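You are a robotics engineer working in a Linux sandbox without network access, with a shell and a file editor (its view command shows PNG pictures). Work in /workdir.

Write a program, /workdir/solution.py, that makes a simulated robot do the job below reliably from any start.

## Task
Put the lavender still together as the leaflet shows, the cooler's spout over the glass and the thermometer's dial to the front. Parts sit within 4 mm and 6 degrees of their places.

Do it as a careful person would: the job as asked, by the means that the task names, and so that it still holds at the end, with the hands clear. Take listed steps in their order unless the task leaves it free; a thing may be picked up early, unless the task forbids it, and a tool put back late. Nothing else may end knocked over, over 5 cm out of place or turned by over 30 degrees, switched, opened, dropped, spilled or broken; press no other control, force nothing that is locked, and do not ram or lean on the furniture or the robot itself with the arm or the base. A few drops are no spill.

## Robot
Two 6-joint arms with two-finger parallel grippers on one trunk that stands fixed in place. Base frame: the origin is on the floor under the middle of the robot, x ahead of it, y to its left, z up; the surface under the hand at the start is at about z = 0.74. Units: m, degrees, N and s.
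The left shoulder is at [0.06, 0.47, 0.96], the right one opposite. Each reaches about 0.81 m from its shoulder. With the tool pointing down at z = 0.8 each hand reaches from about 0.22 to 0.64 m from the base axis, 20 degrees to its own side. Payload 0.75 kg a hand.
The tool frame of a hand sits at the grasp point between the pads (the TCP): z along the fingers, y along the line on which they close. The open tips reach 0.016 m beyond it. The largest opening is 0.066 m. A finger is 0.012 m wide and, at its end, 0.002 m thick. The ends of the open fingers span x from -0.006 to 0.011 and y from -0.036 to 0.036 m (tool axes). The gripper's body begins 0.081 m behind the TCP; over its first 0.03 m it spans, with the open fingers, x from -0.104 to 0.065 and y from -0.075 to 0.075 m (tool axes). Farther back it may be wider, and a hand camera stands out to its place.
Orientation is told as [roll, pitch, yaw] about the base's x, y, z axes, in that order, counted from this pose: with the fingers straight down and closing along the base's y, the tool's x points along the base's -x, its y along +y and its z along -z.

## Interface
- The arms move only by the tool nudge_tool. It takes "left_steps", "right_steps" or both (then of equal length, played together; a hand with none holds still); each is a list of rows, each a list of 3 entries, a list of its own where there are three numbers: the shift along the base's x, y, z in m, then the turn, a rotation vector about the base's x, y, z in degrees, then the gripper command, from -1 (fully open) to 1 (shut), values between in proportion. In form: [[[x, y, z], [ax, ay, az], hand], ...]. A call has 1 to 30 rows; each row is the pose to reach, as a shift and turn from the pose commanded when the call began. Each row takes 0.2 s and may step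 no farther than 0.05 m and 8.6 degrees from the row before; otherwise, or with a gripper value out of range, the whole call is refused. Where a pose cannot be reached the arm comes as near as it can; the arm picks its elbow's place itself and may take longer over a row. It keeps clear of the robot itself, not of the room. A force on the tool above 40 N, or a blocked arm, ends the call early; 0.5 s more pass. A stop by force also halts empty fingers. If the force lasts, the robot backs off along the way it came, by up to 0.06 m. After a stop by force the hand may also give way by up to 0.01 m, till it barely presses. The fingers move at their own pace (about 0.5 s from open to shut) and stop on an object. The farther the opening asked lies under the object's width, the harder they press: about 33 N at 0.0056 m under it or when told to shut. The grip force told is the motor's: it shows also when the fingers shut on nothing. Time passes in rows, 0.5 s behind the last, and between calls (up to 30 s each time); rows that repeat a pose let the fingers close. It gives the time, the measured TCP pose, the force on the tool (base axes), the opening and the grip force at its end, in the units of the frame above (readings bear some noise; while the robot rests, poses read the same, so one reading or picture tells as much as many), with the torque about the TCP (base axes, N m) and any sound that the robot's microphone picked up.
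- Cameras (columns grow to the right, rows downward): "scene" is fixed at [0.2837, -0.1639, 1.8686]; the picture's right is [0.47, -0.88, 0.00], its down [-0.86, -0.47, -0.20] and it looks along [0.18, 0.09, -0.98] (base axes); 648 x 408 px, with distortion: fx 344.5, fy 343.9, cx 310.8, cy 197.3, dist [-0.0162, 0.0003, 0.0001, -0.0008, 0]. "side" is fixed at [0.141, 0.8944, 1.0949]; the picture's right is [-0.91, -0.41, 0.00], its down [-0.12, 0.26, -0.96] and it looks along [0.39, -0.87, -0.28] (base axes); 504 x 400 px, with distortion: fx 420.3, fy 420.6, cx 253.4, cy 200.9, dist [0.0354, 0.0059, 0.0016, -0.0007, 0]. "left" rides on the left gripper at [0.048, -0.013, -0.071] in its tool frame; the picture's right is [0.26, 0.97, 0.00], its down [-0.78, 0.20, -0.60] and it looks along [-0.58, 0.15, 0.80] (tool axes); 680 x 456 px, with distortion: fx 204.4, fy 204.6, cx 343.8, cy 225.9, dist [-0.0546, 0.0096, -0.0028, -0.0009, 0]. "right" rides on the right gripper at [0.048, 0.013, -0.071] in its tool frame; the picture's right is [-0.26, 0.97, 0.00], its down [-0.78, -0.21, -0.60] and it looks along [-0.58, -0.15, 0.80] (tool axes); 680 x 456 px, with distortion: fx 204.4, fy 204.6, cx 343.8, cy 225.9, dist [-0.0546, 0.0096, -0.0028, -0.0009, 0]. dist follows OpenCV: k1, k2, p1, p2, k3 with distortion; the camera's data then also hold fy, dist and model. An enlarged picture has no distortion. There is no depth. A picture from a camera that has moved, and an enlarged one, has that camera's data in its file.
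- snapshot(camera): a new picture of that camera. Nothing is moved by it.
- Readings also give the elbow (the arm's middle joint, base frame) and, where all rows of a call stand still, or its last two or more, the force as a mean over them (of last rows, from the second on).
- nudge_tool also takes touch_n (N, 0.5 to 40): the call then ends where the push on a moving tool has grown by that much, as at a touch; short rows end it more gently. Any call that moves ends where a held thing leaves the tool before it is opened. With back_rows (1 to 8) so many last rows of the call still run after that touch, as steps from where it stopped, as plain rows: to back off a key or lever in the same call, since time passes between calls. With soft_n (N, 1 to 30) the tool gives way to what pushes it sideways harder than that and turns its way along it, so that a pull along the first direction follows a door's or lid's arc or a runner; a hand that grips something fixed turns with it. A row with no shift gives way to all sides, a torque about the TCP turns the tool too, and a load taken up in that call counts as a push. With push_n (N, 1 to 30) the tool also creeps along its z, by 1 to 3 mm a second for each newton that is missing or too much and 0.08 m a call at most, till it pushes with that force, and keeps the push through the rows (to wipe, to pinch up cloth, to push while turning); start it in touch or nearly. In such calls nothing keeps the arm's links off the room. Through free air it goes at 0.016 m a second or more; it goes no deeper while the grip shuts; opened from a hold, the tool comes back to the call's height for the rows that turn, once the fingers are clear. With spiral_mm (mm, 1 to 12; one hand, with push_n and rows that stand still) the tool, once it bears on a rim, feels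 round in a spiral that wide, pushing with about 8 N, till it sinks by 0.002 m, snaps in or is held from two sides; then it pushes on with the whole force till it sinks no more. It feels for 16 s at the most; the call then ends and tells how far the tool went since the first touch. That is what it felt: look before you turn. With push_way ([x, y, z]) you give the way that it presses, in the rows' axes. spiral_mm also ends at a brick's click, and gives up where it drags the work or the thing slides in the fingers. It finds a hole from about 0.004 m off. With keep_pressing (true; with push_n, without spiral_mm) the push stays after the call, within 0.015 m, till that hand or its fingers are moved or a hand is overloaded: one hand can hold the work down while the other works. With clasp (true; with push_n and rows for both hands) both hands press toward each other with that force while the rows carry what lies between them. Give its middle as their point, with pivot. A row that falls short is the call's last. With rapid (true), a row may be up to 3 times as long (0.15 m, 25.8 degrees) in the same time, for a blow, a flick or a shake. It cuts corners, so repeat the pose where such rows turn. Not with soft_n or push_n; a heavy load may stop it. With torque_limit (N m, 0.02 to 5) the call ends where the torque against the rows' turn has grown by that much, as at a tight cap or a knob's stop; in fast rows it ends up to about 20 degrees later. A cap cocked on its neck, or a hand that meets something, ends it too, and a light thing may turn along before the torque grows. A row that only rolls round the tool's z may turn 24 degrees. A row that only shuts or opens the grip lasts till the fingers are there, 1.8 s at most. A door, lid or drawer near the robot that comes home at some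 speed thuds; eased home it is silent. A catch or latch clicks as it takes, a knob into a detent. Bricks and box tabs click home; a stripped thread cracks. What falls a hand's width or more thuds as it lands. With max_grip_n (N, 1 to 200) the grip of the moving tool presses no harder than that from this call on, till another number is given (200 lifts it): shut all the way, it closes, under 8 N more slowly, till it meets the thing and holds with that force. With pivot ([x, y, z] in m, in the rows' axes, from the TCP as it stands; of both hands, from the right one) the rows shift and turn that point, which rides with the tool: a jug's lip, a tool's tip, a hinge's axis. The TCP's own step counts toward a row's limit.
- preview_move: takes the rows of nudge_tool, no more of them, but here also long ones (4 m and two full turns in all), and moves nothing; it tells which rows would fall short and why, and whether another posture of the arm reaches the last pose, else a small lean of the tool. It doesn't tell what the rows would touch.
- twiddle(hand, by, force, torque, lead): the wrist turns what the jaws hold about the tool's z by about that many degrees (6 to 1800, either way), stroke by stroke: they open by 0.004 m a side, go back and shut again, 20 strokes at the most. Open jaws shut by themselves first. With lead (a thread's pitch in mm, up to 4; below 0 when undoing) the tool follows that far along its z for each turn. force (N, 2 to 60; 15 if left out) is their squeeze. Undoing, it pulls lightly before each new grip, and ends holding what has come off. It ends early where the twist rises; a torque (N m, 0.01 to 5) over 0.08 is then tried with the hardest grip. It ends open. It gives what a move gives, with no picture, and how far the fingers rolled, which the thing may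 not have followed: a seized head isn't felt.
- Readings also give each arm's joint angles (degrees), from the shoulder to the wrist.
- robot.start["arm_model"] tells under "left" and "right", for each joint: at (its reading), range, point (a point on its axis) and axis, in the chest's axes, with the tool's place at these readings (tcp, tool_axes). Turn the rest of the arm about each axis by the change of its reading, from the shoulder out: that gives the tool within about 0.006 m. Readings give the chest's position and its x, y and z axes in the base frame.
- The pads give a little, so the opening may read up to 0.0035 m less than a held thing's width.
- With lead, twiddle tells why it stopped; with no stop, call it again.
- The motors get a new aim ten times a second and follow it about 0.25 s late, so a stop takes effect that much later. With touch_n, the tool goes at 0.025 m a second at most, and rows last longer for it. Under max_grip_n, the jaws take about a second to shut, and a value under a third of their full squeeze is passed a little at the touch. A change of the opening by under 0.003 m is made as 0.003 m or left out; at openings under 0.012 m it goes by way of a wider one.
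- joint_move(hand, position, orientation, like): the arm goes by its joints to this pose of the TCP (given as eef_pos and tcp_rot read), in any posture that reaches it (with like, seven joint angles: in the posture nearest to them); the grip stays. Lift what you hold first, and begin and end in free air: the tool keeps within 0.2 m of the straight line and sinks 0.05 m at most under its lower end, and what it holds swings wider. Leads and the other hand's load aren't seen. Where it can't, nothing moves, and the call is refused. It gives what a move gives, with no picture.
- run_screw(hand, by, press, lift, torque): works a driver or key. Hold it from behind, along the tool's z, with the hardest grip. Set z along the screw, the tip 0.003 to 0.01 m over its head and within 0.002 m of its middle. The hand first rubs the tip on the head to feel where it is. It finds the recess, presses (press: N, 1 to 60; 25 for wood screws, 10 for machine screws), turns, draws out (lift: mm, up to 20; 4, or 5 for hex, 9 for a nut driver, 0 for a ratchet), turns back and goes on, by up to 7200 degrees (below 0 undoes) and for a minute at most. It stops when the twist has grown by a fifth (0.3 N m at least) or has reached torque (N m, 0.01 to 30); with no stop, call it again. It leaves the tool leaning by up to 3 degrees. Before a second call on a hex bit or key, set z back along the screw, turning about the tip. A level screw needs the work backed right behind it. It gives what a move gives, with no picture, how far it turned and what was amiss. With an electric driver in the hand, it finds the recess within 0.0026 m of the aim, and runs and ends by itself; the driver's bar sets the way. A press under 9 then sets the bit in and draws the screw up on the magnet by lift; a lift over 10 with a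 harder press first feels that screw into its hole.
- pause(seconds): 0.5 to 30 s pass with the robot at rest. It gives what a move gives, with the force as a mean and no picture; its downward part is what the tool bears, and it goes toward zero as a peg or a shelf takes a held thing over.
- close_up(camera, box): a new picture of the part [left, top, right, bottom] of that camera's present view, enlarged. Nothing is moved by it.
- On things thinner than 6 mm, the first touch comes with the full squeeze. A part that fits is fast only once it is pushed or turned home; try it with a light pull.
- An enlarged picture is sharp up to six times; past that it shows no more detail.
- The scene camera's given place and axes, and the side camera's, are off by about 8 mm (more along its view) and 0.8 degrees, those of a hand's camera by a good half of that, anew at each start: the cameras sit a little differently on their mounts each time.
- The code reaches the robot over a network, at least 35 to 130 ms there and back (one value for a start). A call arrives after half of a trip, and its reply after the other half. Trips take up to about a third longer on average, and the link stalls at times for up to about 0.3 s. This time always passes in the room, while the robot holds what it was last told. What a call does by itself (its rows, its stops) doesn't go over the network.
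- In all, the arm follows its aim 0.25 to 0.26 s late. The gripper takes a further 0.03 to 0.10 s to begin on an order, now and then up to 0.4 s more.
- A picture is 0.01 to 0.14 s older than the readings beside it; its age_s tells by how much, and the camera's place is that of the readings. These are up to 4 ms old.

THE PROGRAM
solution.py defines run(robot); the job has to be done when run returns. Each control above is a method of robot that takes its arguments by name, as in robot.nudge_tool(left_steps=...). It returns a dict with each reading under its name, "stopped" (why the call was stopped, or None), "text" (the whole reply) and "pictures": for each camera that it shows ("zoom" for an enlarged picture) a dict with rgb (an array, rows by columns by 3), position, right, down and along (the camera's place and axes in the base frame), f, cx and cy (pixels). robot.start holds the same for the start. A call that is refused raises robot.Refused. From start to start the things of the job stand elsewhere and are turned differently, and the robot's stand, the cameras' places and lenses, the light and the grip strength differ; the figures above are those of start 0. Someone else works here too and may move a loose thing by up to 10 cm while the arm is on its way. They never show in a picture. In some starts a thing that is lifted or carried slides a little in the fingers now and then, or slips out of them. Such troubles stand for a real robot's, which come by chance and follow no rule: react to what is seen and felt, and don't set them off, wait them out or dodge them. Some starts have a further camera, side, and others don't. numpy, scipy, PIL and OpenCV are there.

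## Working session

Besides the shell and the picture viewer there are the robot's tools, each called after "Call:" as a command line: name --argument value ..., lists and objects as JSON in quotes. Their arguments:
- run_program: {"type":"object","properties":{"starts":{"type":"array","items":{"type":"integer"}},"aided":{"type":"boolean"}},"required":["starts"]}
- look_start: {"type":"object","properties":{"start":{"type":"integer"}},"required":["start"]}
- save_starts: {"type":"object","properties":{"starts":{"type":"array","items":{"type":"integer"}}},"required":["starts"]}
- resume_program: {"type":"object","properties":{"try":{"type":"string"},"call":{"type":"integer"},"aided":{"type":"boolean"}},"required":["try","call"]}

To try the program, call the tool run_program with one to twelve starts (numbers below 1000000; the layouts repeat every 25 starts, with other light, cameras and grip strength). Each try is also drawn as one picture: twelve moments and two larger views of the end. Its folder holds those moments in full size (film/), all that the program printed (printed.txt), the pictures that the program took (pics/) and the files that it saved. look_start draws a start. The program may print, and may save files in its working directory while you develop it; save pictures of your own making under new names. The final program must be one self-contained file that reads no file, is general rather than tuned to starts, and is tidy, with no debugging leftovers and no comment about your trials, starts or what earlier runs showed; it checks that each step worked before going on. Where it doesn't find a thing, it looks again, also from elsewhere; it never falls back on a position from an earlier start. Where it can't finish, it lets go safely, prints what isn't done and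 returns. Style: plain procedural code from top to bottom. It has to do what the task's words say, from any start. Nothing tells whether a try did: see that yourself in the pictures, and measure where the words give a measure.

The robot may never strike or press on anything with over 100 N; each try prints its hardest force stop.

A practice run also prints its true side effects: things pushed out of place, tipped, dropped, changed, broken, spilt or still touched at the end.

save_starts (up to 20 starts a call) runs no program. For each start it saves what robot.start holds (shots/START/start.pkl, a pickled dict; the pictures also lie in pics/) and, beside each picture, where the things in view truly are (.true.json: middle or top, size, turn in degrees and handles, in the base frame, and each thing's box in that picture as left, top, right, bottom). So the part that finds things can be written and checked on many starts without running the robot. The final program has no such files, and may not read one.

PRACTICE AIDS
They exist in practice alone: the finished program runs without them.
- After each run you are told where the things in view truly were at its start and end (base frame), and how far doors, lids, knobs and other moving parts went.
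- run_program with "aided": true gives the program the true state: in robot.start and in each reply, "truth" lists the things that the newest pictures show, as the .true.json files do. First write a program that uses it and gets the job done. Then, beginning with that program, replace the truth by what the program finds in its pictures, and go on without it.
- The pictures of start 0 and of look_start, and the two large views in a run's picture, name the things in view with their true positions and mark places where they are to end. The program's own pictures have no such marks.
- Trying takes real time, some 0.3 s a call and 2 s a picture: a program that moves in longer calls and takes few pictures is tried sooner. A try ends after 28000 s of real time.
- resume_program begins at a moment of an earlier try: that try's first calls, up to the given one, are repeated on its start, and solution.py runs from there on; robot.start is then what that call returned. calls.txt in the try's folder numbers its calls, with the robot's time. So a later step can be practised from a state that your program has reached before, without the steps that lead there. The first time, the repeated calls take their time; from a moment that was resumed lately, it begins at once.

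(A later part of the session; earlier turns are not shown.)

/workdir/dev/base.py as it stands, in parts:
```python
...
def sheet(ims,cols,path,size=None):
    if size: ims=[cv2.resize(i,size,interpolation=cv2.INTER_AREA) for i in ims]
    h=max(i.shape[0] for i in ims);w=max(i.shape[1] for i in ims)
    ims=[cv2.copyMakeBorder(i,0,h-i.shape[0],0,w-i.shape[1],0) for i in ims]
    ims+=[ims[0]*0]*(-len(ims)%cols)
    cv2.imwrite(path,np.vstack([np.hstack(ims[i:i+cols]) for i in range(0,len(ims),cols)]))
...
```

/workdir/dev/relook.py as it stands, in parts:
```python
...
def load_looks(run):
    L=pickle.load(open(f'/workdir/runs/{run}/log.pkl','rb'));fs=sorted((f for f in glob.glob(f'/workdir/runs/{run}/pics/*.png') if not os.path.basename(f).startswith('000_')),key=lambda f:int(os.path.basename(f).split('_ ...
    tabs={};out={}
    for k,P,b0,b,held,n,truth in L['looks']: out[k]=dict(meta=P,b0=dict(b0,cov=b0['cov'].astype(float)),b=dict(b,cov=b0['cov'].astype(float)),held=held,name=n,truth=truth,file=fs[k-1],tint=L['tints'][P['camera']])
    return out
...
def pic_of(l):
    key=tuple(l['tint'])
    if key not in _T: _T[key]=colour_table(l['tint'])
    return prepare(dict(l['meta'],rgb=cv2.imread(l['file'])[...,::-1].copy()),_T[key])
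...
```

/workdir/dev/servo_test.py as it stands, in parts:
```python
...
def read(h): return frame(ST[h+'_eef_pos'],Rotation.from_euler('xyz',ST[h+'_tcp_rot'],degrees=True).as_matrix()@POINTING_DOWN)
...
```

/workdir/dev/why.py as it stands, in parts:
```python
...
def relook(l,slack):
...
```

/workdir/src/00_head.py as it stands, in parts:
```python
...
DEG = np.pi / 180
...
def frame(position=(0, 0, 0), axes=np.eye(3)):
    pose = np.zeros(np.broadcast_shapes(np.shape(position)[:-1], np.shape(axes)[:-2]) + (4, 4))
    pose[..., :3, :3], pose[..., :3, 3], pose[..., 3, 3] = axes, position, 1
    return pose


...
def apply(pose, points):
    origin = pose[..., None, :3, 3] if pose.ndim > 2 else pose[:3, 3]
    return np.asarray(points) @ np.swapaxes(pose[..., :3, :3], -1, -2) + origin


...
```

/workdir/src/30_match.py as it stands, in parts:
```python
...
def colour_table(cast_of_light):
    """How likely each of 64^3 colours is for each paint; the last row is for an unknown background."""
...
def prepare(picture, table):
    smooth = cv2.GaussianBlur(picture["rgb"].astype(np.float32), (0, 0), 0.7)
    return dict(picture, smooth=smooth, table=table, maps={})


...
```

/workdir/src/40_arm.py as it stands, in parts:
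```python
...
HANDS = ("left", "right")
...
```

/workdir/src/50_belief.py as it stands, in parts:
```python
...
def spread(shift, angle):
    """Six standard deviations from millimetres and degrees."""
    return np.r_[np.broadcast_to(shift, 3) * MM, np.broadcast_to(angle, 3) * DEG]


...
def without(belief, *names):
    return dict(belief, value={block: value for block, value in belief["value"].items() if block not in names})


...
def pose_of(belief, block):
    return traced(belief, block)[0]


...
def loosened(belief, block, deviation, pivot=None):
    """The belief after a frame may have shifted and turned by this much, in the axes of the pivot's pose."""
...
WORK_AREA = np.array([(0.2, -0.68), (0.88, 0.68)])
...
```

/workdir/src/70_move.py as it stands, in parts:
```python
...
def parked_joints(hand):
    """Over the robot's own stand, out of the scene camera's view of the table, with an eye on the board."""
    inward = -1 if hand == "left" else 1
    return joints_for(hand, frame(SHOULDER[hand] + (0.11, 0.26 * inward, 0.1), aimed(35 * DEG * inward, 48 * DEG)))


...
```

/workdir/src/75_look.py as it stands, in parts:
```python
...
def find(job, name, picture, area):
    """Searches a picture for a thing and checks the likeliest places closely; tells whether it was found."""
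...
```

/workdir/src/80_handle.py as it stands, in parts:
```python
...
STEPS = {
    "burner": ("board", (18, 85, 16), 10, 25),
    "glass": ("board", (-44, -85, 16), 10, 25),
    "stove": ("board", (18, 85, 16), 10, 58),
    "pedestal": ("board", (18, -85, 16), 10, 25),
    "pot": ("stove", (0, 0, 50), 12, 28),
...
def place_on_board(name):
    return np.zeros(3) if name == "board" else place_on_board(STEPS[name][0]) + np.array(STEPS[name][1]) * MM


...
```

View /workdir/v/a.png

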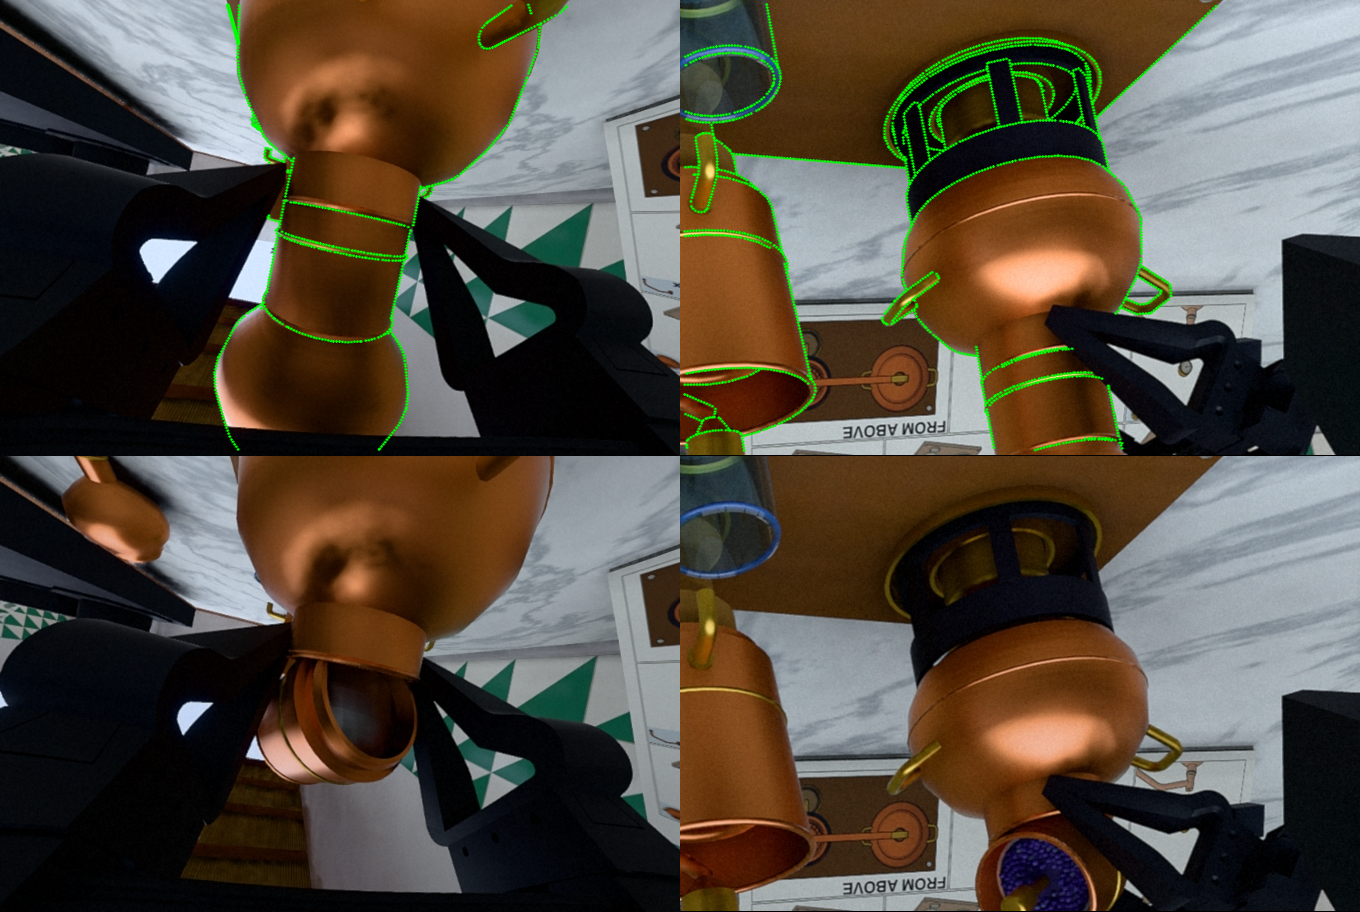

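```bash
cd /workdir; cat > dev/wobble.py <<'E'
import pickle,glob,sys,numpy as np
O=['burner','glass','stove','pedestal','pot','bucket','column','coil','sieve','dome','pipe','dial','rest']
for r in sys.argv[1:]:
  for d in sorted(glob.glob('runs/%s_start*'%r)):
    L=pickle.load(open(d+'/log.pkl','rb'))['looks'];out=[]
    for a,b in zip(L,L[1:]):
        n=b[5]
        if n is None: continue
        ch=[]
        for m in O:
            if m in a[-1] and m in b[-1] and m!=a[5] and m!=n and not (n=='rest' and m in('dial','pipe')):
                A,B=a[-1][m],b[-1][m];dy=(B['yaw']-A['yaw']+180)%360-180;dp=np.linalg.norm(np.subtract(A['centre'],B['centre']))*1000
                if abs(dy)>=3 or abs(B['tilt']-A['tilt'])>2 or dp>4: ch.append('%s%+d%s%s'%(m[:3],dy,'t%d'%B['tilt'] if B['tilt']>1 else '',' %dmm'%dp if dp>4 else ''))
        ph=('H' if any(a[4].values()) else '-')+('H' if any(b[4].values()) else '-')
        if ch: out.append('%d %s %s %s'%(b[0],n,ph,','.join(ch)))
    print(d[5:],' | '.join(out[:6]))
E
python3 dev/wobble.py 027 023 022
```

```text
027_start62 264 pot HH col-9,sie-8,dom-9 | 272 pot H- dom-2t6 | 275 bucket -- dom-5 5mm | 281 bucket -H coi+0t3 | 283 bucket HH coi-10 8mm | 285 bucket HH coi+1 9mm
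027_start63 262 pot HH col-9,sie-9,dom-8 | 268 pot HH col+0 4mm,sie+0 4mm,dom+0 4mm | 281 bucket HH coi-8 4mm | 287 bucket HH coi+0 4mm
027_start64 285 pot -- dom+0 | 291 pot HH col+13,sie+13,dom+13 | 299 pot H- dom+0t7 5mm | 302 bucket -- dom-1 5mm | 310 bucket HH coi+8 6mm | 312 bucket HH coi+0 4mm
027_start65 277 pipe -H dia-1 5mm
027_start66 258 pot HH col+8 5mm,sie+8 5mm,dom+8 5mm | 264 pot HH col+0 5mm,sie+0 5mm,dom+0 5mm | 266 pot H- dom+1t3 | 269 bucket -- dom+1 | 277 bucket HH coi+5 | 279 bucket HH coi+1 5mm
027_start67 271 pot HH col+7,sie+7,dom+7 | 290 bucket HH coi+9 10mm | 292 bucket HH coi-1 9mm | 315 pipe H- sto+8t22 20mm,ped+3,pot+44t76 130mm,buc+8,col+8t77 202mm,coi+8,sie-173t81 348mm,dom-13t107 376mm,dia-4
027_start68 194 column -- ped-3t6 6mm,buc-3t6 13mm | 203 column -- ped+0 5mm,buc-5t27 38mm | 235 coil HH gla+10,buc+92t87 112mm
027_start69 235 dome HH sie+1 4mm | 236 dome H- sie+1 4mm | 253 pot HH col-8,sie-9,dom-8 | 261 pot H- dom+0t3 | 264 bucket -- dom+0 | 272 bucket HH coi-8
027_start70 313 pot HH col-9 9mm,sie-9 9mm,dom-9 9mm | 319 pot HH col+1 5mm,sie+0 5mm,dom+1 5mm | 321 pot H- dom-4t7 4mm | 324 bucket -- dom+1 5mm | 332 bucket HH ped-3,coi-11t2 | 338 bucket HH coi+0 4mm
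027_start71 248 pot -H sto+3,col+46t62 7mm,sie+60t62 13mm,dom-9t125 356mm | 249 pot HH dom-17t125 7mm | 250 pot HH col-12t62 9mm,sie-12t62 10mm,dom-26t125 23mm | 252 pot HH col+0t62 8mm,sie+0t62 8mm | 256 pot HH col-1t62 4mm,sie+0t62 4mm | 258 pot H- col+4t58,sie+2t58
027_start72 243 pot -H col+17 5mm,sie+22 4mm,dom+23 6mm | 245 pot HH col-10 8mm,sie-10 8mm,dom-10 8mm | 247 pot HH col-1 4mm,sie+0 4mm,dom-1 4mm | 251 pot HH col+1 4mm,sie+0 4mm,dom+0 4mm | 253 pot H- dom+6t22 8mm | 264 bucket HH ped-3,coi-9
027_start73 252 pot -- col+10,dom+9 | 258 pot HH col-5 9mm,sie-4 9mm,dom-5 9mm | 262 pot HH col+0 4mm,sie+0 4mm,dom+0 4mm | 275 bucket -H coi-2t3 | 277 bucket HH coi-9 | 281 bucket HH coi+0 4mm
023_start30 230 pipe -H dia+0 4mm
023_start33 
023_start39 
023_start40 250 pipe -H dia-2 6mm
023_start41 248 pipe -H dia-3 6mm
023_start42 254 dome H- pot-6,col-3,sie-7 | 260 pipe -H dia-2 4mm
023_start44 
023_start45 
023_start46 
023_start48 
023_start49 
023_start61 
022_start27 
022_start31 
022_start38 
022_start47 
```

```bash
cd /workdir; awk '/look186 /{p=1} /look204 /{exit} p' runs/027_start68/log.txt | sed 's/| tool \[[^]]*\]//; s/  */ /g' | grep -v "refind \|settle" | cut -c1-170
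```

```text
(no output)
```

```bash
cd /workdir; n=$(grep -n "INJECT drop column" runs/027_start68/log.txt | cut -d: -f1); tail -n +$((n-3)) runs/027_start68/log.txt | awk '/look204 /{exit} 1' | sed 's/| tool \[[^]]*\]//; s/  */ /g' | grep -v "refind \|settle" | cut -c1-190 | head -50
```

```text
 column at [545.1 392. 32.1] tilt 0.5 yaw 0 | est-true [-0.7 -1. 0.1] foot 32 tilt 0 yaw -6.0
[282 948s] put column
 INJECT drop column 0 column at [545.1 392. 32.1] tilt 0.5 yaw 0 | est-true [-0.7 -1. 0.1] foot 32 tilt 0 yaw -6.0
 opening 63.3 -> 63.3 force 0.1
[284 952s] forget column
 MISHAP 284 the column slipped out of the fingers
[284 952s] free_hands
 opening 20.0 -> 20.0 force 0.1
 glide miss [-2. -0.5 -2.6] F [0.9, -0.7, -2.9]
 opening 66.0 -> 65.8 force 0.0
[288 961s] take_stock
 find column True column at [ 583.2 -132.5 15.6] tilt 5.1 yaw -0 | est-true [ 35.8 -522.7 15.6] foot 0 tilt 0 yaw -7.0
[295 974s] go_to_see
 look162 right boa216:75 res31:83 gla101:67 sto33:52 ped22:57 buc119:68 sie42:41 pip12:72 dia26:59 
 find column False 
[301 988s] search_with_hands
 seated column False [ 52.7 -215.1 -130.4]
[301 990s] resting_places column
[301 999s] take column
 plan right 5.8 az98 t50 r-2 -> az49 t55 r0 pot [530.3 82.7 886. ]
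 look166 right boa139:64 bur3:83 gla117:59 sto28:47 ped39:62 pot11:87 buc88:73 dom31:81 
 column at [ 583.2 -132.4 15.6] tilt 5.1 yaw -0 | est-true [ 35.9 -522.7 15.5] foot 0 tilt 0 yaw -7.0
 look167 right boa138:66 bur3:78 gla117:53 sto29:54 ped41:65 pot11:86 buc94:64 dom31:80 
 column at [ 583.3 -132.4 15.7] tilt 5.1 yaw -0 | est-true [ 36. -522.7 15.6] foot 0 tilt 0 yaw -7.0
[305 1015s] forget column
 MISHAP 305 the column is not where it should be
[305 1015s] free_hands
 opening 66.0 -> 65.5 force 0.0
 glide miss [ -1.3 0.3 -10.3] F [20.2, 6.2, -3.4]
[309 1026s] take_stock
 find column True column at [ 583.2 -132.3 15.6] tilt 5.1 yaw -0 | est-true [ 35.8 -522.5 15.5] foot 0 tilt 0 yaw -7.0
[316 1050s] go_to_see
 look175 right boa220:76 res32:83 bur2:33 gla100:66 sto34:58 ped23:62 buc119:66 sie40:43 pip12:66 dia26:60 
 find column False 
[321 1064s] search_with_hands
 seated column False [ 52.7 -215. -130.4]
[321 1068s] resting_places column
[321 1090s] take column
 plan right 5.9 az98 t50 r-2 -> az49 t55 r0 pot [530.4 82.7 886. ]
 look178 right boa143:65 bur3:71 gla119:57 sto32:54 ped40:64 pot10:87 buc96:73 dom32:79 
 column at [ 583.2 -132.3 15.6] tilt 5.1 yaw -0 | est-true [ 35.9 -522.5 15.5] foot 0 tilt 0 yaw -7.0
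 look179 right boa142:66 bur3:63 gla118:56 sto32:54 ped40:65 pot10:87 buc97:72 dom32:79 
 column at [ 583.3 -132.3 15.7] tilt 5.1 yaw -0 | est-true [ 35.9 -522.5 15.6] foot 0 tilt 0 yaw -7.0
[325 1105s] forget column
 MISHAP 325 the column is not where it should be
[325 1105s] free_hands
 opening 66.0 -> 65.5 force 0.0
 glide miss [ 0.2 1. -5.1] F [15.6, 5.3, -2.4]
[329 1115s] take_stock
 find column True column at [ 583.6 -131.9 15.7] tilt 3.2 yaw 0 | est-true [ 36.2 -523.8 15.7] foot 0 tilt 0 yaw -7.0
```

```bash
cd /workdir; cat dev/t_search.py | head -50; cat dev/base.py; sed -n 1,331p src/50_belief.py | sed -n 200,331p
```

```text
exec(open('/workdir/dev/fake.py').read())
_f=fitted
for path in sys.argv[1:]:
    job,T=fake_job(path);t=time.time()
    search_from_above(job)
    print(path[-2:],'%.0fs'%(time.time()-t),job['robot'].n,errors(job,T),flush=True)
import os;os.environ["OPENBLAS_NUM_THREADS"]="1"
import pickle,glob,json,time,sys
for f in sorted(glob.glob('/workdir/src/[0-8]*.py')): exec(compile(open(f).read(),f,'exec'))
np.set_printoptions(suppress=True, precision=2, linewidth=200)
TN={'spirit burner':'burner','stove ring':'stove','still pot':'pot','still column':'column','lavender sieve':'sieve','onion dome':'dome','catch glass':'glass','cooler pedestal':'pedestal','cooler bucket':'bucket','cooling coil':'coil','swan neck pipe':'pipe','dial thermometer':'dial'}
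def true_poses(truth):
    out={}
    for n,t in truth.items():
        if n not in TN: continue
        k=TN[n];R=about('z',(t['yaw']+90)*DEG)
        off={'bucket':(10.5,0,0),'pipe':(0,85,0)}.get(k,(0,0,0))
        p=np.array(t['centre'])+R@np.array(off)*MM;p[2]=TABLE
        out[k]=frame(p,R)
    if 'pipe' in out: out['rest']=out['pipe'].copy()
    return out
def draw(P,lines,scale=1,extra=None):
    im=cv2.resize(P['rgb'][...,::-1],None,fx=scale,fy=scale,interpolation=cv2.INTER_CUBIC).copy()
    if lines is not None:
        for i,u in enumerate((lines['pixel']+0.5)*scale-0.5):
            col=(0,255,0) if extra is None or extra[i] else (255,0,255)
            cv2.circle(im,(int(round(u[0]*16)),int(round(u[1]*16))),12,col,-1,cv2.LINE_AA,4)
    return im
def sheet(ims,cols,path,size=None):
    if size: ims=[cv2.resize(i,size,interpolation=cv2.INTER_AREA) for i in ims]
    h=max(i.shape[0] for i in ims);w=max(i.shape[1] for i in ims)
    ims=[cv2.copyMakeBorder(i,0,h-i.shape[0],0,w-i.shape[1],0) for i in ims]
    ims+=[ims[0]*0]*(-len(ims)%cols)
    cv2.imwrite(path,np.vstack([np.hstack(ims[i:i+cols]) for i in range(0,len(ims),cols)]))
R0=np.diag([-1.,1,-1])
def read_tool(st,h): return frame(st[h+'_eef_pos'],Rotation.from_euler('xyz',st[h+'_tcp_rot'],degrees=True).as_matrix()@R0)
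def warp(P,cam,c,u,v,w,h,s):
    a=(np.arange(w)-w/2)/s/1000;b=(h/2-np.arange(h))/s/1000
    X=np.array(c)+a[None,:,None]*np.array(u)+b[:,None,None]*np.array(v)
    U=project(P,apply(inverse(cam),X)).astype('f')
    return cv2.remap(P['rgb'][...,::-1],U[...,0],U[...,1],cv2.INTER_CUBIC)
def grid(im,s,step=10,c=(0,0),lab=2):
    h,w=im.shape[:2];o=im.copy();G=[(k,int(round(w/2+(k*step-c[0])*s)),int(round(h/2-(k*step-c[1])*s))) for k in range(-60,61)]
    for k,x,y in G: cv2.line(o,(x,0),(x,h),(255,255,0),1);cv2.line(o,(0,y),(w,y),(255,255,0),1)
    o=cv2.addWeighted(o,0.25,im,0.75,0)
    for k,x,y in G:
        if k%lab==0: cv2.putText(o,str(k*step),(x-8,12),0,0.4,(0,0,255),1);cv2.putText(o,str(k*step),(0,y+4),0,0.4,(0,0,255),1)
    return o
def shot(s):
    st=pickle.load(open(f'/workdir/shots/{s}/start.pkl','rb'));tr={}
    for f in glob.glob(f'/workdir/shots/{s}/pics/*.true.json'):
        for t in json.load(open(f))['things']: tr[t['name']]=t
    return st,true_poses(tr)


def fitted(belief, pictures, names):
    """The belief after the named outlines are laid on the pictures' edges; also each one's size and fit."""
    views = views_of(belief, pictures, names)
    if not views:
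        return belief, {}
    root = root_of(belief["cov"])
    state = np.zeros(root.shape[1])
    slopes = [slopes_of(lines, root) for _, lines in views]
    doubt = max(np.median(np.linalg.norm(rows, axis=1)) for rows in slopes)
    if doubt > 2.5:
        main = np.linalg.eigh(sum(rows.T @ rows / (rows ** 2).sum() for rows in slopes))[1]
        main = main[:, ::-1][:, :4 + 2 * len(views)]
        state = main @ rough_match(views, root @ main)
    for slack in (1, 0.5, 0.2, 0) if doubt > 2.5 else (1, 0.4, 0):
        if state.any():
            views = views_of(corrected(belief, root @ state), pictures, names)
            if not views:
                return belief, {}
        columns = zip(*(evidence(picture, lines, root, slack) for picture, lines in views))
        slopes, offsets, weights, width, share, telling = map(np.concatenate, columns)
        step = np.zeros(len(state))
        for _ in range(3):
            aims, trust = assign(offsets, weights, slopes @ step, width)
            weighted = slopes.T * (trust * share / width ** 2)
            information = np.eye(len(state)) + weighted @ slopes
            step = np.linalg.solve(information, weighted @ aims - state)
        state = state + step
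    belief = dict(corrected(belief, root @ state), cov=root @ np.linalg.solve(information, root.T))
    shown = {name: telling == name for name in names if name in telling}
    return belief, {name: (rows.sum(), np.average(trust[rows], weights=share[rows])) for name, rows in shown.items()}


# ---------------------------------------------------------------- finding things

WORK_AREA = np.array([(0.2, -0.68), (0.88, 0.68)])
BOARD_HEIGHT = 0.016
ALIKE_TURNS = {"pot": 2, "stove": 6}


def best_places(belief, picture, name, attitudes, area):
    """Poses in an area at which this thing, resting in one of these attitudes, best fits the picture's colours."""
    camera, mesh = pose_of(belief, picture["camera"] + " camera"), MESHES[name]
    cell = np.clip(0.15 * (camera[2, 3] - TABLE), 0.08, 0.16)
    steps = np.arange(-cell / 2, cell / 2, 0.006)
    shifts = np.stack(np.meshgrid(steps, steps, 0), -1).reshape(-1, 3)
    main_paint = np.bincount(mesh["paints"], mesh["areas"] * (mesh["paints"] != PAINTS.index("steel"))).argmax()
    found = []
    for x in np.arange(area[0, 0] + cell / 2, area[1, 0], cell):
        for y in np.arange(area[0, 1] + cell / 2, area[1, 1], cell):
            local = apply(inverse(camera), shifts * 1.5 + (x, y, TABLE + 0.03))
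            pixels = project(picture, local)[local[:, 2] > 0.05]
            columns, rows = pixels[inside(picture, pixels)].astype(int).T
            if paint_map(picture, main_paint, 2.0)[rows, columns].max(initial=0) < 0.3:
                continue
            for attitude in attitudes:
                pose = frame((x, y, TABLE)) @ attitude
                lines = outline(picture, camera, {name: (mesh, pose)}, [name], 3.0, -150)
                if lines is None or len(telling_points(lines, 80)) < 8:
                    continue
                lines = {key: value[telling_points(lines, 80)] for key, value in lines.items()}
                places = project(picture, apply(inverse(camera), lines["point"])[:, None] + shifts @ camera[:3, :3])
                blur = float(np.clip(np.round(0.003 * np.median(lines["scale"])), 1, 6))
                scores = contrast(picture, lines, places, blur)
                for _ in range(2):
                    best = scores.argmax()
                    found.append((scores[best], frame(shifts[best]) @ pose))
                    scores[np.linalg.norm(shifts - shifts[best], axis=1) < 0.03] = -1
    return [(score, pose) for score, pose in sorted(found, key=lambda entry: -entry[0]) if score > 0.08]


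def on_ground(belief, picture, name, pose):
    """The pose of a thing that was taken to be on the table, raised along the line of sight if it is over the board."""
    if "board" not in belief["value"] or name == "rest":
        return pose
    ray = pose_of(belief, picture["camera"] + " camera")[:3, 3] - pose[:3, 3]
    corner = CLOUDS["board"].max(0)
    raised = frame(ray / ray[2] * BOARD_HEIGHT) @ pose
    return raised if (np.abs(middle_of(name, inverse(pose_of(belief, "board")) @ raised)) < corner)[:2].all() else pose


def overlaps(belief, name, pose):
    """Whether a thing at this pose would stand in another."""
    points = apply(pose, CLOUDS[name])
    for other in things_in(belief):
        local = apply(inverse(pose_of(belief, other)), points)
        low, high = CLOUDS[other].min(0), CLOUDS[other].max(0)
        if other != name and ((local > low) & (local < high - (0, 0, 0.007))).all(1).mean() > 0.3:
            return True
    return False


def with_sighting(belief, picture, name, pose):
    """The belief with a thing added where this camera sees it, so as wrongly placed as the camera is."""
    belief = with_frame(belief, name, pose, np.zeros(6))
    level = pose[2, 2] > 0.999 and pose[2, 3] < TABLE + 0.001
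    slack = spread((5, 5, 0.1), (0.05, 0.05, 4)) if level else spread((5, 5, 2), (4, 4, 8))
    belief = loosened(belief, name, slack, frame(middle_of(name, pose)))
    camera, twists = traced(belief, picture["camera"] + " camera")
    ray, drift = pose[:3, 3] - camera[:3, 3], twists[:3] + np.cross(twists[3:].T, pose[:3, 3]).T
    mixing = np.eye(UNKNOWNS)
    mixing[SLOT[name]] += np.r_[pose[:3, :3].T @ (drift - np.outer(ray / ray[2], drift[2])),
                                np.outer(pose[2, :3], twists[5]) * (name not in ROUND)]
    return dict(belief, cov=mixing @ belief["cov"] @ mixing.T)


def turns_of(name):
    return np.arange(0, 360 / ALIKE_TURNS.get(name, 1), 6) * DEG


def best_turned(belief, picture, name):
    """The belief with a nearly round thing turned about its axis to where its small features fit best."""
    best, best_belief = -np.inf, belief
    for angle in turns_of(name):
        trial = with_turn(belief, name, angle)
        lines = expected_lines(trial, picture, [name], 2.5)
        if lines is None:
            continue
        width = np.hypot(1, 1.2 * MM * lines["scale"])
        trust = assign(*edge_choices(picture, lines, 6), np.zeros(len(width)), width)[1]
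        if (trust - 0.3).sum() > best:
            best, best_belief = (trust - 0.3).sum(), trial
    return best_belief


def with_turn(belief, name, angle):
    turned = frame(axes=about("z", angle))
    mixing = np.eye(UNKNOWNS)
    mixing[SLOT[name], SLOT[name]] = twist_about(inverse(turned))
    return dict(belief, cov=mixing @ belief["cov"] @ mixing.T,
                value={**belief["value"], name: belief["value"][name] @ turned})
```

```bash
cd /workdir; ls runs/027_start68/pics | sed -n '1,2p'; python3 - <<'E'
exec(open('/workdir/dev/relook.py').read().split("if __name__")[0])
fs=sorted((f for f in glob.glob('/workdir/runs/027_start68/pics/*.png') if not os.path.basename(f).startswith('000_')),key=lambda f:int(os.path.basename(f).split('_')[0]))
for k in range(153,166): print(k,os.path.basename(fs[k-1]))
sheet([cv2.imread(fs[k-1]) for k in (155,156,157,158,159,160,161,162)],3,'/workdir/v/a.png',(540,340))
E
```

```text
000_left.json
000_left.png
153 317_left.png
154 320_left.png
155 328_scene.png
156 329_scene.png
157 330_zoom.png
158 331_zoom.png
159 332_zoom.png
160 333_zoom.png
161 334_zoom.png
162 336_right.png
163 337_zoom.png
164 338_zoom.png
165 339_zoom.png
```

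View /workdir/v/a.png

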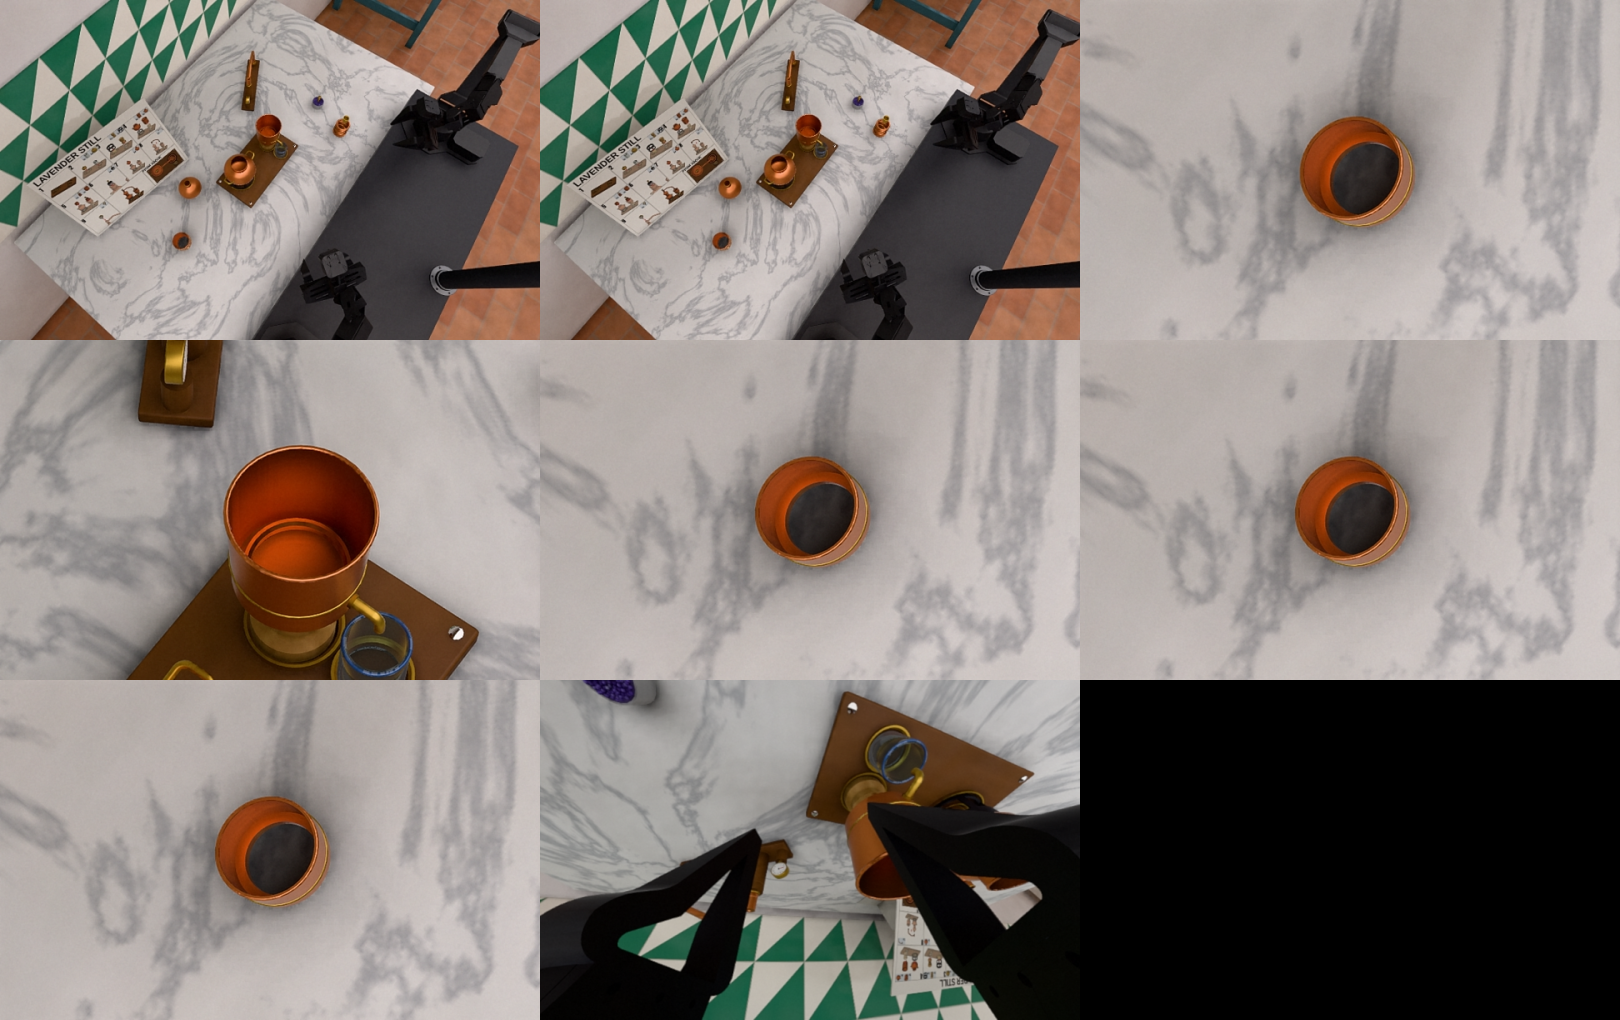

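```bash
cd /workdir; grep -H "MISHAP" runs/0[01]*_start*/log.txt runs/02[0-6]*_start*/log.txt 2>/dev/null | grep "slipped" | sed 's/runs\///; s/\/log.txt: *MISHAP//' | awk '{print $1,$2,$4}' | tr '\n' ';'; echo; ls -d runs/*_start* | wc -l; grep -l "put pipe" runs/*/log.txt | wc -l; cat dev/fake.py | head -40; sed -n 150,200p src/50_belief.py
```

```text
017_start22 304 sieve;017_start8 237 coil;020_start26 54 burner;020_start26 85 burner;020_start26 289 coil;020_start34 477 rest;023_start30 197 pot;023_start40 189 pot;023_start61 187 pot;023_start61 382 sieve;
98
45
exec(open('/workdir/dev/base.py').read())
class Fake:
    def __init__(s,D): s.D=D;s.n=0
    def snapshot(s,camera): s.n+=1;return {'pictures':{camera:s.D['full'][camera]}}
    def close_up(s,camera,box):
        s.n+=1;F=s.D['full'][camera];h,w=F['rgb'].shape[:2]
        cs=np.array([[box[0],box[1]],[box[2],box[3]],[box[0],box[3]],[box[2],box[1]]],float)[:,None]
        K=np.array([[F['f'],0,F['cx']],[0,F['fy'],F['cy']],[0,0,1]]);u=cv2.undistortPoints(cs,K,np.array(F['dist'],float))[:,0]
        lo,hi=u.min(0),u.max(0);f=min(w/(hi[0]-lo[0]),h/(hi[1]-lo[1]));c=np.array([w,h])/2-f*(lo+hi)/2
        X=np.stack(list(np.meshgrid((np.arange(w)-c[0])/f,(np.arange(h)-c[1])/f))+[np.ones((h,w))],-1)
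        out=np.zeros((h,w,3),np.uint8)
        for T in [F]+sorted(s.D['tiles'][camera],key=lambda T:T['f']):
            U=project(T,X).astype('f');m=inside(T,U,1)
            if m.any():
                src=T['rgb'] if T['f']<1.3*f else cv2.GaussianBlur(T['rgb'],(0,0),0.35*T['f']/f)
                out[m]=cv2.remap(src,U[...,0],U[...,1],cv2.INTER_CUBIC)[m]
        P={k:F[k] for k in('position','right','down','along')}
        return {'pictures':{'zoom':dict(P,rgb=out,f=f,cx=c[0],cy=c[1])}}
def fake_job(path):
    D=pickle.load(open(path+'/data.pkl','rb'));T=true_poses(D['truth']);T['board']=frame([.5124,0,TABLE]);T['dial']=T['rest']@ON_REST['dial']
    job={"robot":Fake(D),"lenses":D['start'],"colours":{},"belief":D['belief'],"leaflet":0.7,"held":dict.fromkeys(HANDS),"on rest":list(ON_REST),"touched":set(),"done":[],"opening":dict.fromkeys(HANDS,FULL_OPENING)}
    return job,T
def errors(job,T):
    b=job['belief'];out=[]
    P={n:pose_of(b,n) for n in things_in(b)};off=np.median([P[n][:2,3]-T[n][:2,3] for n in P],0)
    for n in T:
        if n not in P: out.append(n+':MISSING');continue
        d=np.linalg.norm(P[n][:2,3]-T[n][:2,3]-off)/MM;y=0 if n in ROUND else wrap(yaw_of(P[n])-yaw_of(T[n]),2*np.pi/ALIKE_TURNS.get(n,1))/DEG
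        if d>12 or abs(y)>4: out.append('%s:%.0fmm,%.0fdeg'%(n,d,y))
    return ' '.join(out)
def expected_lines(belief, picture, names, spacing=5.0):
    """The outline points expected in a picture, each with its twist against the camera per unknown."""
    camera, camera_twists = traced(belief, picture["camera"] + " camera")
    scene, twists = {}, {}
    for name in things_in(belief):
        pose, twists[name] = traced(belief, name)
        scene[name] = MESHES[name], pose
    for hand in HANDS:
        tool, tool_twists = traced(belief, hand + " tool")
        for side, mesh in FINGER_MESHES.items():
            finger = f"{hand} finger {side}"
            scene[finger] = mesh, tool @ frame((0, side * (belief["width"][hand] / 2 - 0.0003), 0))
            twists[finger] = tool_twists
    lines = outline(picture, camera, scene, names, spacing)
    if lines is None:
        return None
    keep = ~hidden_by_arms(belief, picture["camera"], camera[:3, 3], lines["point"])
    lines = {key: value[keep] for key, value in lines.items()}
    lines["body"] = np.array([names.index(name) for name in lines["name"]], int)
    return dict(lines, camera=camera, twists=np.array([twists[name] - camera_twists for name in names])) \
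        if keep.sum() > 5 else None


def root_of(cov):
    values, axes = np.linalg.eigh(cov)
    return axes[:, values > 1e-14] * np.sqrt(values[values > 1e-14])


def slopes_of(lines, root):
    """How many pixels each outline point moves outward per standard deviation of each unknown."""
    slopes, forces = np.zeros((len(lines["body"]), root.shape[1])), wrenches(lines)
    for body, twists in enumerate(lines["twists"]):
        slopes[lines["body"] == body] = forces[lines["body"] == body] @ (twists @ root)
    return slopes


def views_of(belief, pictures, names):
    """The pictures that should show any of the named outlines, each with these."""
    views = [(picture, expected_lines(belief, picture, names)) for picture in pictures]
    return [(picture, lines) for picture, lines in views if lines is not None]


def evidence(picture, lines, root, slack):
    """For each outline point: its slopes, the edges near it, how wide to look, its share, and what it tells of."""
    slopes = slopes_of(lines, root)
    blur = np.hypot(0.8, 0.35 * MM * lines["scale"])
    width = np.hypot(blur, slack * np.clip(1.5 * np.linalg.norm(slopes, axis=1), 1, 4.5))
    offsets, weights = edge_choices(picture, lines, int(np.clip(2.2 * width.max(), 4, 12)))
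    share = np.minimum(1, 50 / np.bincount(lines["body"])[lines["body"]])
    return slopes, offsets, weights, width, share, np.where(lines["paint"] != lines["behind"], lines["name"], "")
```

```bash
cd /workdir; cat > dev/t_phantom.py <<'E'
exec(open('/workdir/dev/relook.py').read().split("if __name__")[0])
run='027_start68';L=load_looks(run)
fs=sorted((f for f in glob.glob(f'/workdir/runs/{run}/pics/*.png') if not os.path.basename(f).startswith('000_')),key=lambda f:int(os.path.basename(f).split('_')[0]))
tint=pickle.load(open(f'/workdir/runs/{run}/log.pkl','rb'))['tints']['scene']
def P(k):
    m=json.load(open(fs[k-1][:-4]+'.json'));m=m.get('camera_data',m)
    return dict(m,rgb=cv2.imread(fs[k-1])[...,::-1].copy())
print(P(157).keys())
b=without(L[162]['b0'],'column')
seq=iter(range(157,162))
def picture_of(job,camera,around=None): return prepare(dict(P(next(seq)),camera='scene'),colour_table(tint))
_fit=fit_of
def fit_of(fits,names):
    return _fit(fits,names)
_f=fitted
def fitted(b,p,n):
    r=_f(b,p,n);print('fit',r[1],pose_of(r[0],n[0])[:3,3],pose_of(r[0],n[0])[2,2]);return r
job={'belief':b,'touched':{'column'},'on rest':['pipe','dial'],'done':['burner','glass','stove','pedestal','pot','bucket']}
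print(find(job,'column',prepare(dict(P(156),camera='scene'),colour_table(tint)),WORK_AREA))
E
python3 dev/t_phantom.py 2>&1 | tail -25
```

```text
dict_keys(['position', 'right', 'down', 'along', 'f', 'cx', 'cy', 'age_s', 'rgb'])
fit {'column': (np.int64(17), np.float64(0.4203302496977835))} [0.53 0.09 0.89] 0.9957735691815962
fit {'column': (np.int64(35), np.float64(0.5337236983724429))} [0.55 0.39 0.79] -0.9999576290122987
fit {'column': (np.int64(40), np.float64(0.6877541620503438))} [0.55 0.39 0.74] 0.9999999998832991
fit {'column': (np.int64(28), np.float64(0.5259612285999345))} [0.57 0.39 0.77] 0.020692700551505173
fit {'column': (np.int64(23), np.float64(0.5642649980194845))} [0.57 0.38 0.77] 0.02567857369773772
fit {'column': (np.int64(25), np.float64(0.575184705676805))} [0.57 0.4  0.77] 0.016033863761992537
fit {'column': (np.int64(24), np.float64(0.5375984946492357))} [0.56 0.37 0.77] -0.031970431777492724
fit {'column': (np.int64(25), np.float64(0.5832317711895175))} [0.57 0.4  0.77] 0.017042605895208972
fit {'column': (np.int64(27), np.float64(0.4973942702168265))} [0.52 0.38 0.77] -0.005243656635972193
fit {'column': (np.int64(25), np.float64(0.48446757924486405))} [0.54 0.37 0.77] 0.029765085344559624
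fit {'column': (np.int64(7), np.float64(0.8119164751993971))} [ 0.58 -0.13  0.76] 0.9998765199107599
fit {'column': (np.int64(37), np.float64(0.3938859620982871))} [0.78 0.26 0.74] 0.9999999999705573
fit {'column': (np.int64(170), np.float64(0.7115210605962297))} [0.55 0.39 0.74] 0.9999999955461659
fit {'column': (np.int64(9), np.float64(0.9005808593409069))} [ 0.58 -0.13  0.76] 0.9985099829279839
fit {'column': (np.int64(145), np.float64(0.273381936614073))} [0.57 0.4  0.77] 0.04530767597455952
fit {'column': (np.int64(145), np.float64(0.2974603697476655))} [0.57 0.4  0.77] 0.052917236009762024
fit {'column': (np.int64(145), np.float64(0.2468799909998229))} [0.57 0.38 0.77] 0.05666661591436333
True
```

```bash
cd /workdir; for d in runs/027_* runs/023_* runs/020_* runs/017_*; do awk -v d=${d#runs/} '/go_to_see/{p=1;next} p&&/find /{print d,$2,$3; p=0}' $d/log.txt; done | awk '{c[$3]++; if($3=="False") f[$1" "$2]++} END{for(k in c)print k,c[k]; for(k in f) print k,f[k]}'; grep -n "STOPPED" -B12 -A3 runs/027_start62/log.txt | sed 's/| tool \[[^]]*\]//; s/  */ /g' | cut -c1-170 | head -40
```

```text
True 51
False 5
017_start8 coil 1
027_start68 column 3
027_start71 pipe 1
433- look153 left boa16:46 res4:81 sto17:52 pot17:73 dom35:70 pip3:65 
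434- refind FAILED 154 near 0.01 far 0.01
435- column at [511.4 422.3 -0. ] tilt 0.0 yaw -0 | est-true [34.4 45.3 -0. ] foot 0 tilt 0 yaw 6.0
436- look154 left boa17:49 res4:81 sto17:55 pot17:73 dom37:74 pip3:68 
437- refind 149 near 0.01 far 0.67 FAR
438- column at [479.6 374.9 -0. ] tilt 0.0 yaw -0 | est-true [ 2.6 -2.1 -0. ] foot 0 tilt 0 yaw 6.0
439- glide miss [0.9 1.1 1.4] F [2.9, 1.9, 3.2]
440- settle 0: 1.4,1.3 -> 1.4,1.3 trim [0.0, 0.0, 0.0, 0.0, 0.0, 0.0]
441- look155 left boa25:47 bur3:41 sto41:45 pot40:76 buc4:86 dom39:76 
442- refind 148 near 0.58 far 0.57
443- column at [478.7 371.4 -0. ] tilt 0.0 yaw -0 | est-true [ 2.7 -2.7 -2. ] foot -2 tilt 6 yaw 8.0
444- glide miss [ 4.2 -3.9 15.9] F [-10.3, 2.0, 24.0]
445: STOPPED nudge_tool stopped in row 3 (left hand): the force on the tool passed its limit at 40 N (the readings are from after the stop); the commanded pose is now the
446- MISHAP 307 the left arm was stopped in row 3 (left hand): the force on the tool passed its limit at 40 N (the readings are from after the stop); the commanded pose i
447-[307 971s] free_hands
448- opening 66.0 -> 66.0 force 0.3
```

```bash
cd /workdir; cat > dev/t_done.py <<'E'
exec(open('/workdir/dev/relook.py').read().split("if __name__")[0])
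import collections
S=collections.defaultdict(list)
for run in sys.argv[1:]:
    L=load_looks(run);ks=sorted(L)
    fs=sorted((f for f in glob.glob(f'/workdir/runs/{run}/pics/*.png') if not os.path.basename(f).startswith('000_')),key=lambda f:int(os.path.basename(f).split('_')[0]))
    tab=colour_table(pickle.load(open(f'/workdir/runs/{run}/log.pkl','rb'))['tints']['scene'])
    for k in ks:
        if k+1 in L or k>=len(fs) or k>340: continue
        m=json.load(open(fs[k][:-4]+'.json'))
        if abs(m['position'][2]-1.87)>0.3 or m['f']>600: continue
        l=L[k];b=l['b'];T=l['truth']
        if any(l['held'].values()): continue
        P=prepare(dict(m,rgb=cv2.imread(fs[k])[...,::-1].copy(),camera='scene'),tab)
        parked=all(np.abs(b['joints'][h]-parked_joints(h)).max()<5*DEG for h in HANDS)
        for n in STEPS:
            if n in b['value'] and n in T and np.linalg.norm(pose_of(b,n)[:2,3]-apply(frame([.5124,0,0]),place_on_board(n))[:2])<0.015:
                f=fitted(loosened(b,n,spread((1.5,1.5,0),0)),[P],[n])[1]
                c,q=f.get(n,(0,0));bad=T[n]['tilt']>15
                if c>15: S[n,bad].append((round(fit_of(f,[n]),2),int(c),run[-2:],k,int(parked)))
for k,v in sorted(S.items()): print(k,len(v),sorted(v)[:4] if not k[1] else sorted(v)[::-1][:4], np.median([x[0] for x in v]))
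E
timeout 550 python3 dev/t_done.py 023_start30 023_start33 023_start40 023_start42 023_start45 023_start61 027_start71 027_start68 027_start67 027_start72
```

```text
('bucket', False) 58 [(np.float64(0.11), 44, '68', 195, 0), (np.float64(0.32), 28, '40', 183, 0), (np.float64(0.38), 34, '42', 270, 0), (np.float64(0.41), 18, '61', 248, 0)] 0.51
('bucket', True) 3 [(np.float64(0.17), 40, '68', 259, 0), (np.float64(0.14), 48, '68', 222, 0), (np.float64(0.14), 36, '68', 240, 0)] 0.14
('column', False) 23 [(np.float64(0.17), 19, '45', 164, 1), (np.float64(0.18), 21, '30', 164, 0), (np.float64(0.18), 21, '61', 178, 1), (np.float64(0.18), 21, '61', 188, 0)] 0.24
('dome', False) 12 [(np.float64(0.5), 16, '42', 270, 0), (np.float64(0.51), 18, '61', 258, 0), (np.float64(0.52), 16, '42', 280, 0), (np.float64(0.52), 17, '61', 248, 0)] 0.54
('dome', True) 2 [(np.float64(0.43), 30, '72', 276, 1), (np.float64(0.42), 31, '72', 254, 0)] 0.425
('glass', False) 88 [(np.float64(0.2), 18, '68', 63, 0), (np.float64(0.23), 29, '45', 174, 0), (np.float64(0.26), 25, '68', 222, 0), (np.float64(0.26), 33, '30', 195, 0)] 0.385
('pedestal', False) 8 [(np.float64(0.55), 17, '40', 104, 0), (np.float64(0.55), 17, '40', 129, 0), (np.float64(0.56), 18, '72', 105, 0), (np.float64(0.59), 20, '45', 107, 0)] 0.605
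('pipe', False) 10 [(np.float64(0.47), 22, '33', 218, 0), (np.float64(0.61), 38, '61', 258, 0), (np.float64(0.62), 23, '42', 270, 0), (np.float64(0.63), 28, '45', 219, 0)] 0.63
('pot', False) 62 [(np.float64(0.3), 19, '45', 143, 0), (np.float64(0.33), 24, '45', 189, 0), (np.float64(0.38), 19, '61', 121, 0), (np.float64(0.4), 30, '42', 280, 0)] 0.595
('sieve', False) 2 [(np.float64(0.31), 18, '40', 230, 0), (np.float64(0.33), 16, '30', 210, 0)] 0.32
('stove', False) 69 [(np.float64(0.11), 16, '30', 164, 0), (np.float64(0.11), 16, '30', 185, 1), (np.float64(0.11), 16, '30', 195, 0), (np.float64(0.11), 16, '30', 210, 0)] 0.36
```

```bash
cd /workdir; cat > dev/t_done.py <<'E'
exec(open('/workdir/dev/relook.py').read().split("if __name__")[0])
import collections
S=collections.defaultdict(list)
for run in sys.argv[1:]:
    L=load_looks(run);ks=sorted(L)
    for k in ks:
        if k>400 or not all(k+i in L and L[k+i]['meta']['camera']==c for i,c in enumerate(('left','right','scene'))): continue
        l=L[k+2];b=l['b'];T=l['truth'];Ps=[pic_of(L[k+i]) for i in range(3)]
        ns=[n for n in STEPS if n in b['value'] and n in T and np.linalg.norm(pose_of(b,n)[:2,3]-apply(frame([.5124,0,0]),place_on_board(n))[:2])<0.015]
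        f=fitted(b,Ps,ns)[1] if ns else {}
        for n,(c,q) in f.items():
            if c>20: S[n,T[n]['tilt']>4].append((round(float(q),2),int(c),run[-2:],k,T[n]['tilt']))
for k,v in sorted(S.items()): print(k,len(v),sorted(v)[:3] if not k[1] else sorted(v)[::-1][:4], np.median([x[0] for x in v]))
E
timeout 550 python3 dev/t_done.py $(ls runs | grep "^02[37]_")
```

```text
('bucket', False) 85 [(0.6, 79, '71', 161, 0), (0.6, 81, '64', 200, 0), (0.61, 81, '49', 151, 0)] 0.77
('bucket', True) 1 [(0.05, 30, '68', 224, 27)] 0.05
('burner', False) 11 [(0.16, 30, '72', 230, 0), (0.19, 30, '70', 298, 0), (0.19, 37, '64', 276, 0)] 0.33
('coil', False) 42 [(0.76, 34, '67', 256, 0), (0.77, 60, '73', 243, 0), (0.78, 102, '45', 162, 0)] 0.81
('column', False) 51 [(0.53, 29, '72', 143, 0), (0.55, 26, '42', 196, 0), (0.55, 32, '64', 200, 0)] 0.73
('column', True) 1 [(0.1, 95, '71', 279, 58)] 0.1
('dome', False) 22 [(0.64, 159, '73', 243, 0), (0.67, 148, '70', 301, 0), (0.67, 153, '66', 287, 0)] 0.705
('dome', True) 2 [(0.07, 50, '72', 274, 21), (0.06, 40, '71', 279, 125)] 0.065
('glass', False) 113 [(0.4, 54, '72', 143, 0), (0.4, 55, '64', 200, 0), (0.43, 53, '67', 169, 0)] 0.76
('pedestal', False) 101 [(0.38, 57, '64', 276, 0), (0.43, 48, '65', 267, 0), (0.44, 54, '73', 243, 0)] 0.63
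('pot', False) 80 [(0.55, 44, '72', 143, 0), (0.63, 39, '42', 196, 0), (0.63, 45, '64', 200, 0)] 0.755
('stove', False) 79 [(0.34, 185, '46', 161, 0), (0.35, 160, '45', 126, 0), (0.35, 160, '70', 301, 0)] 0.45
```

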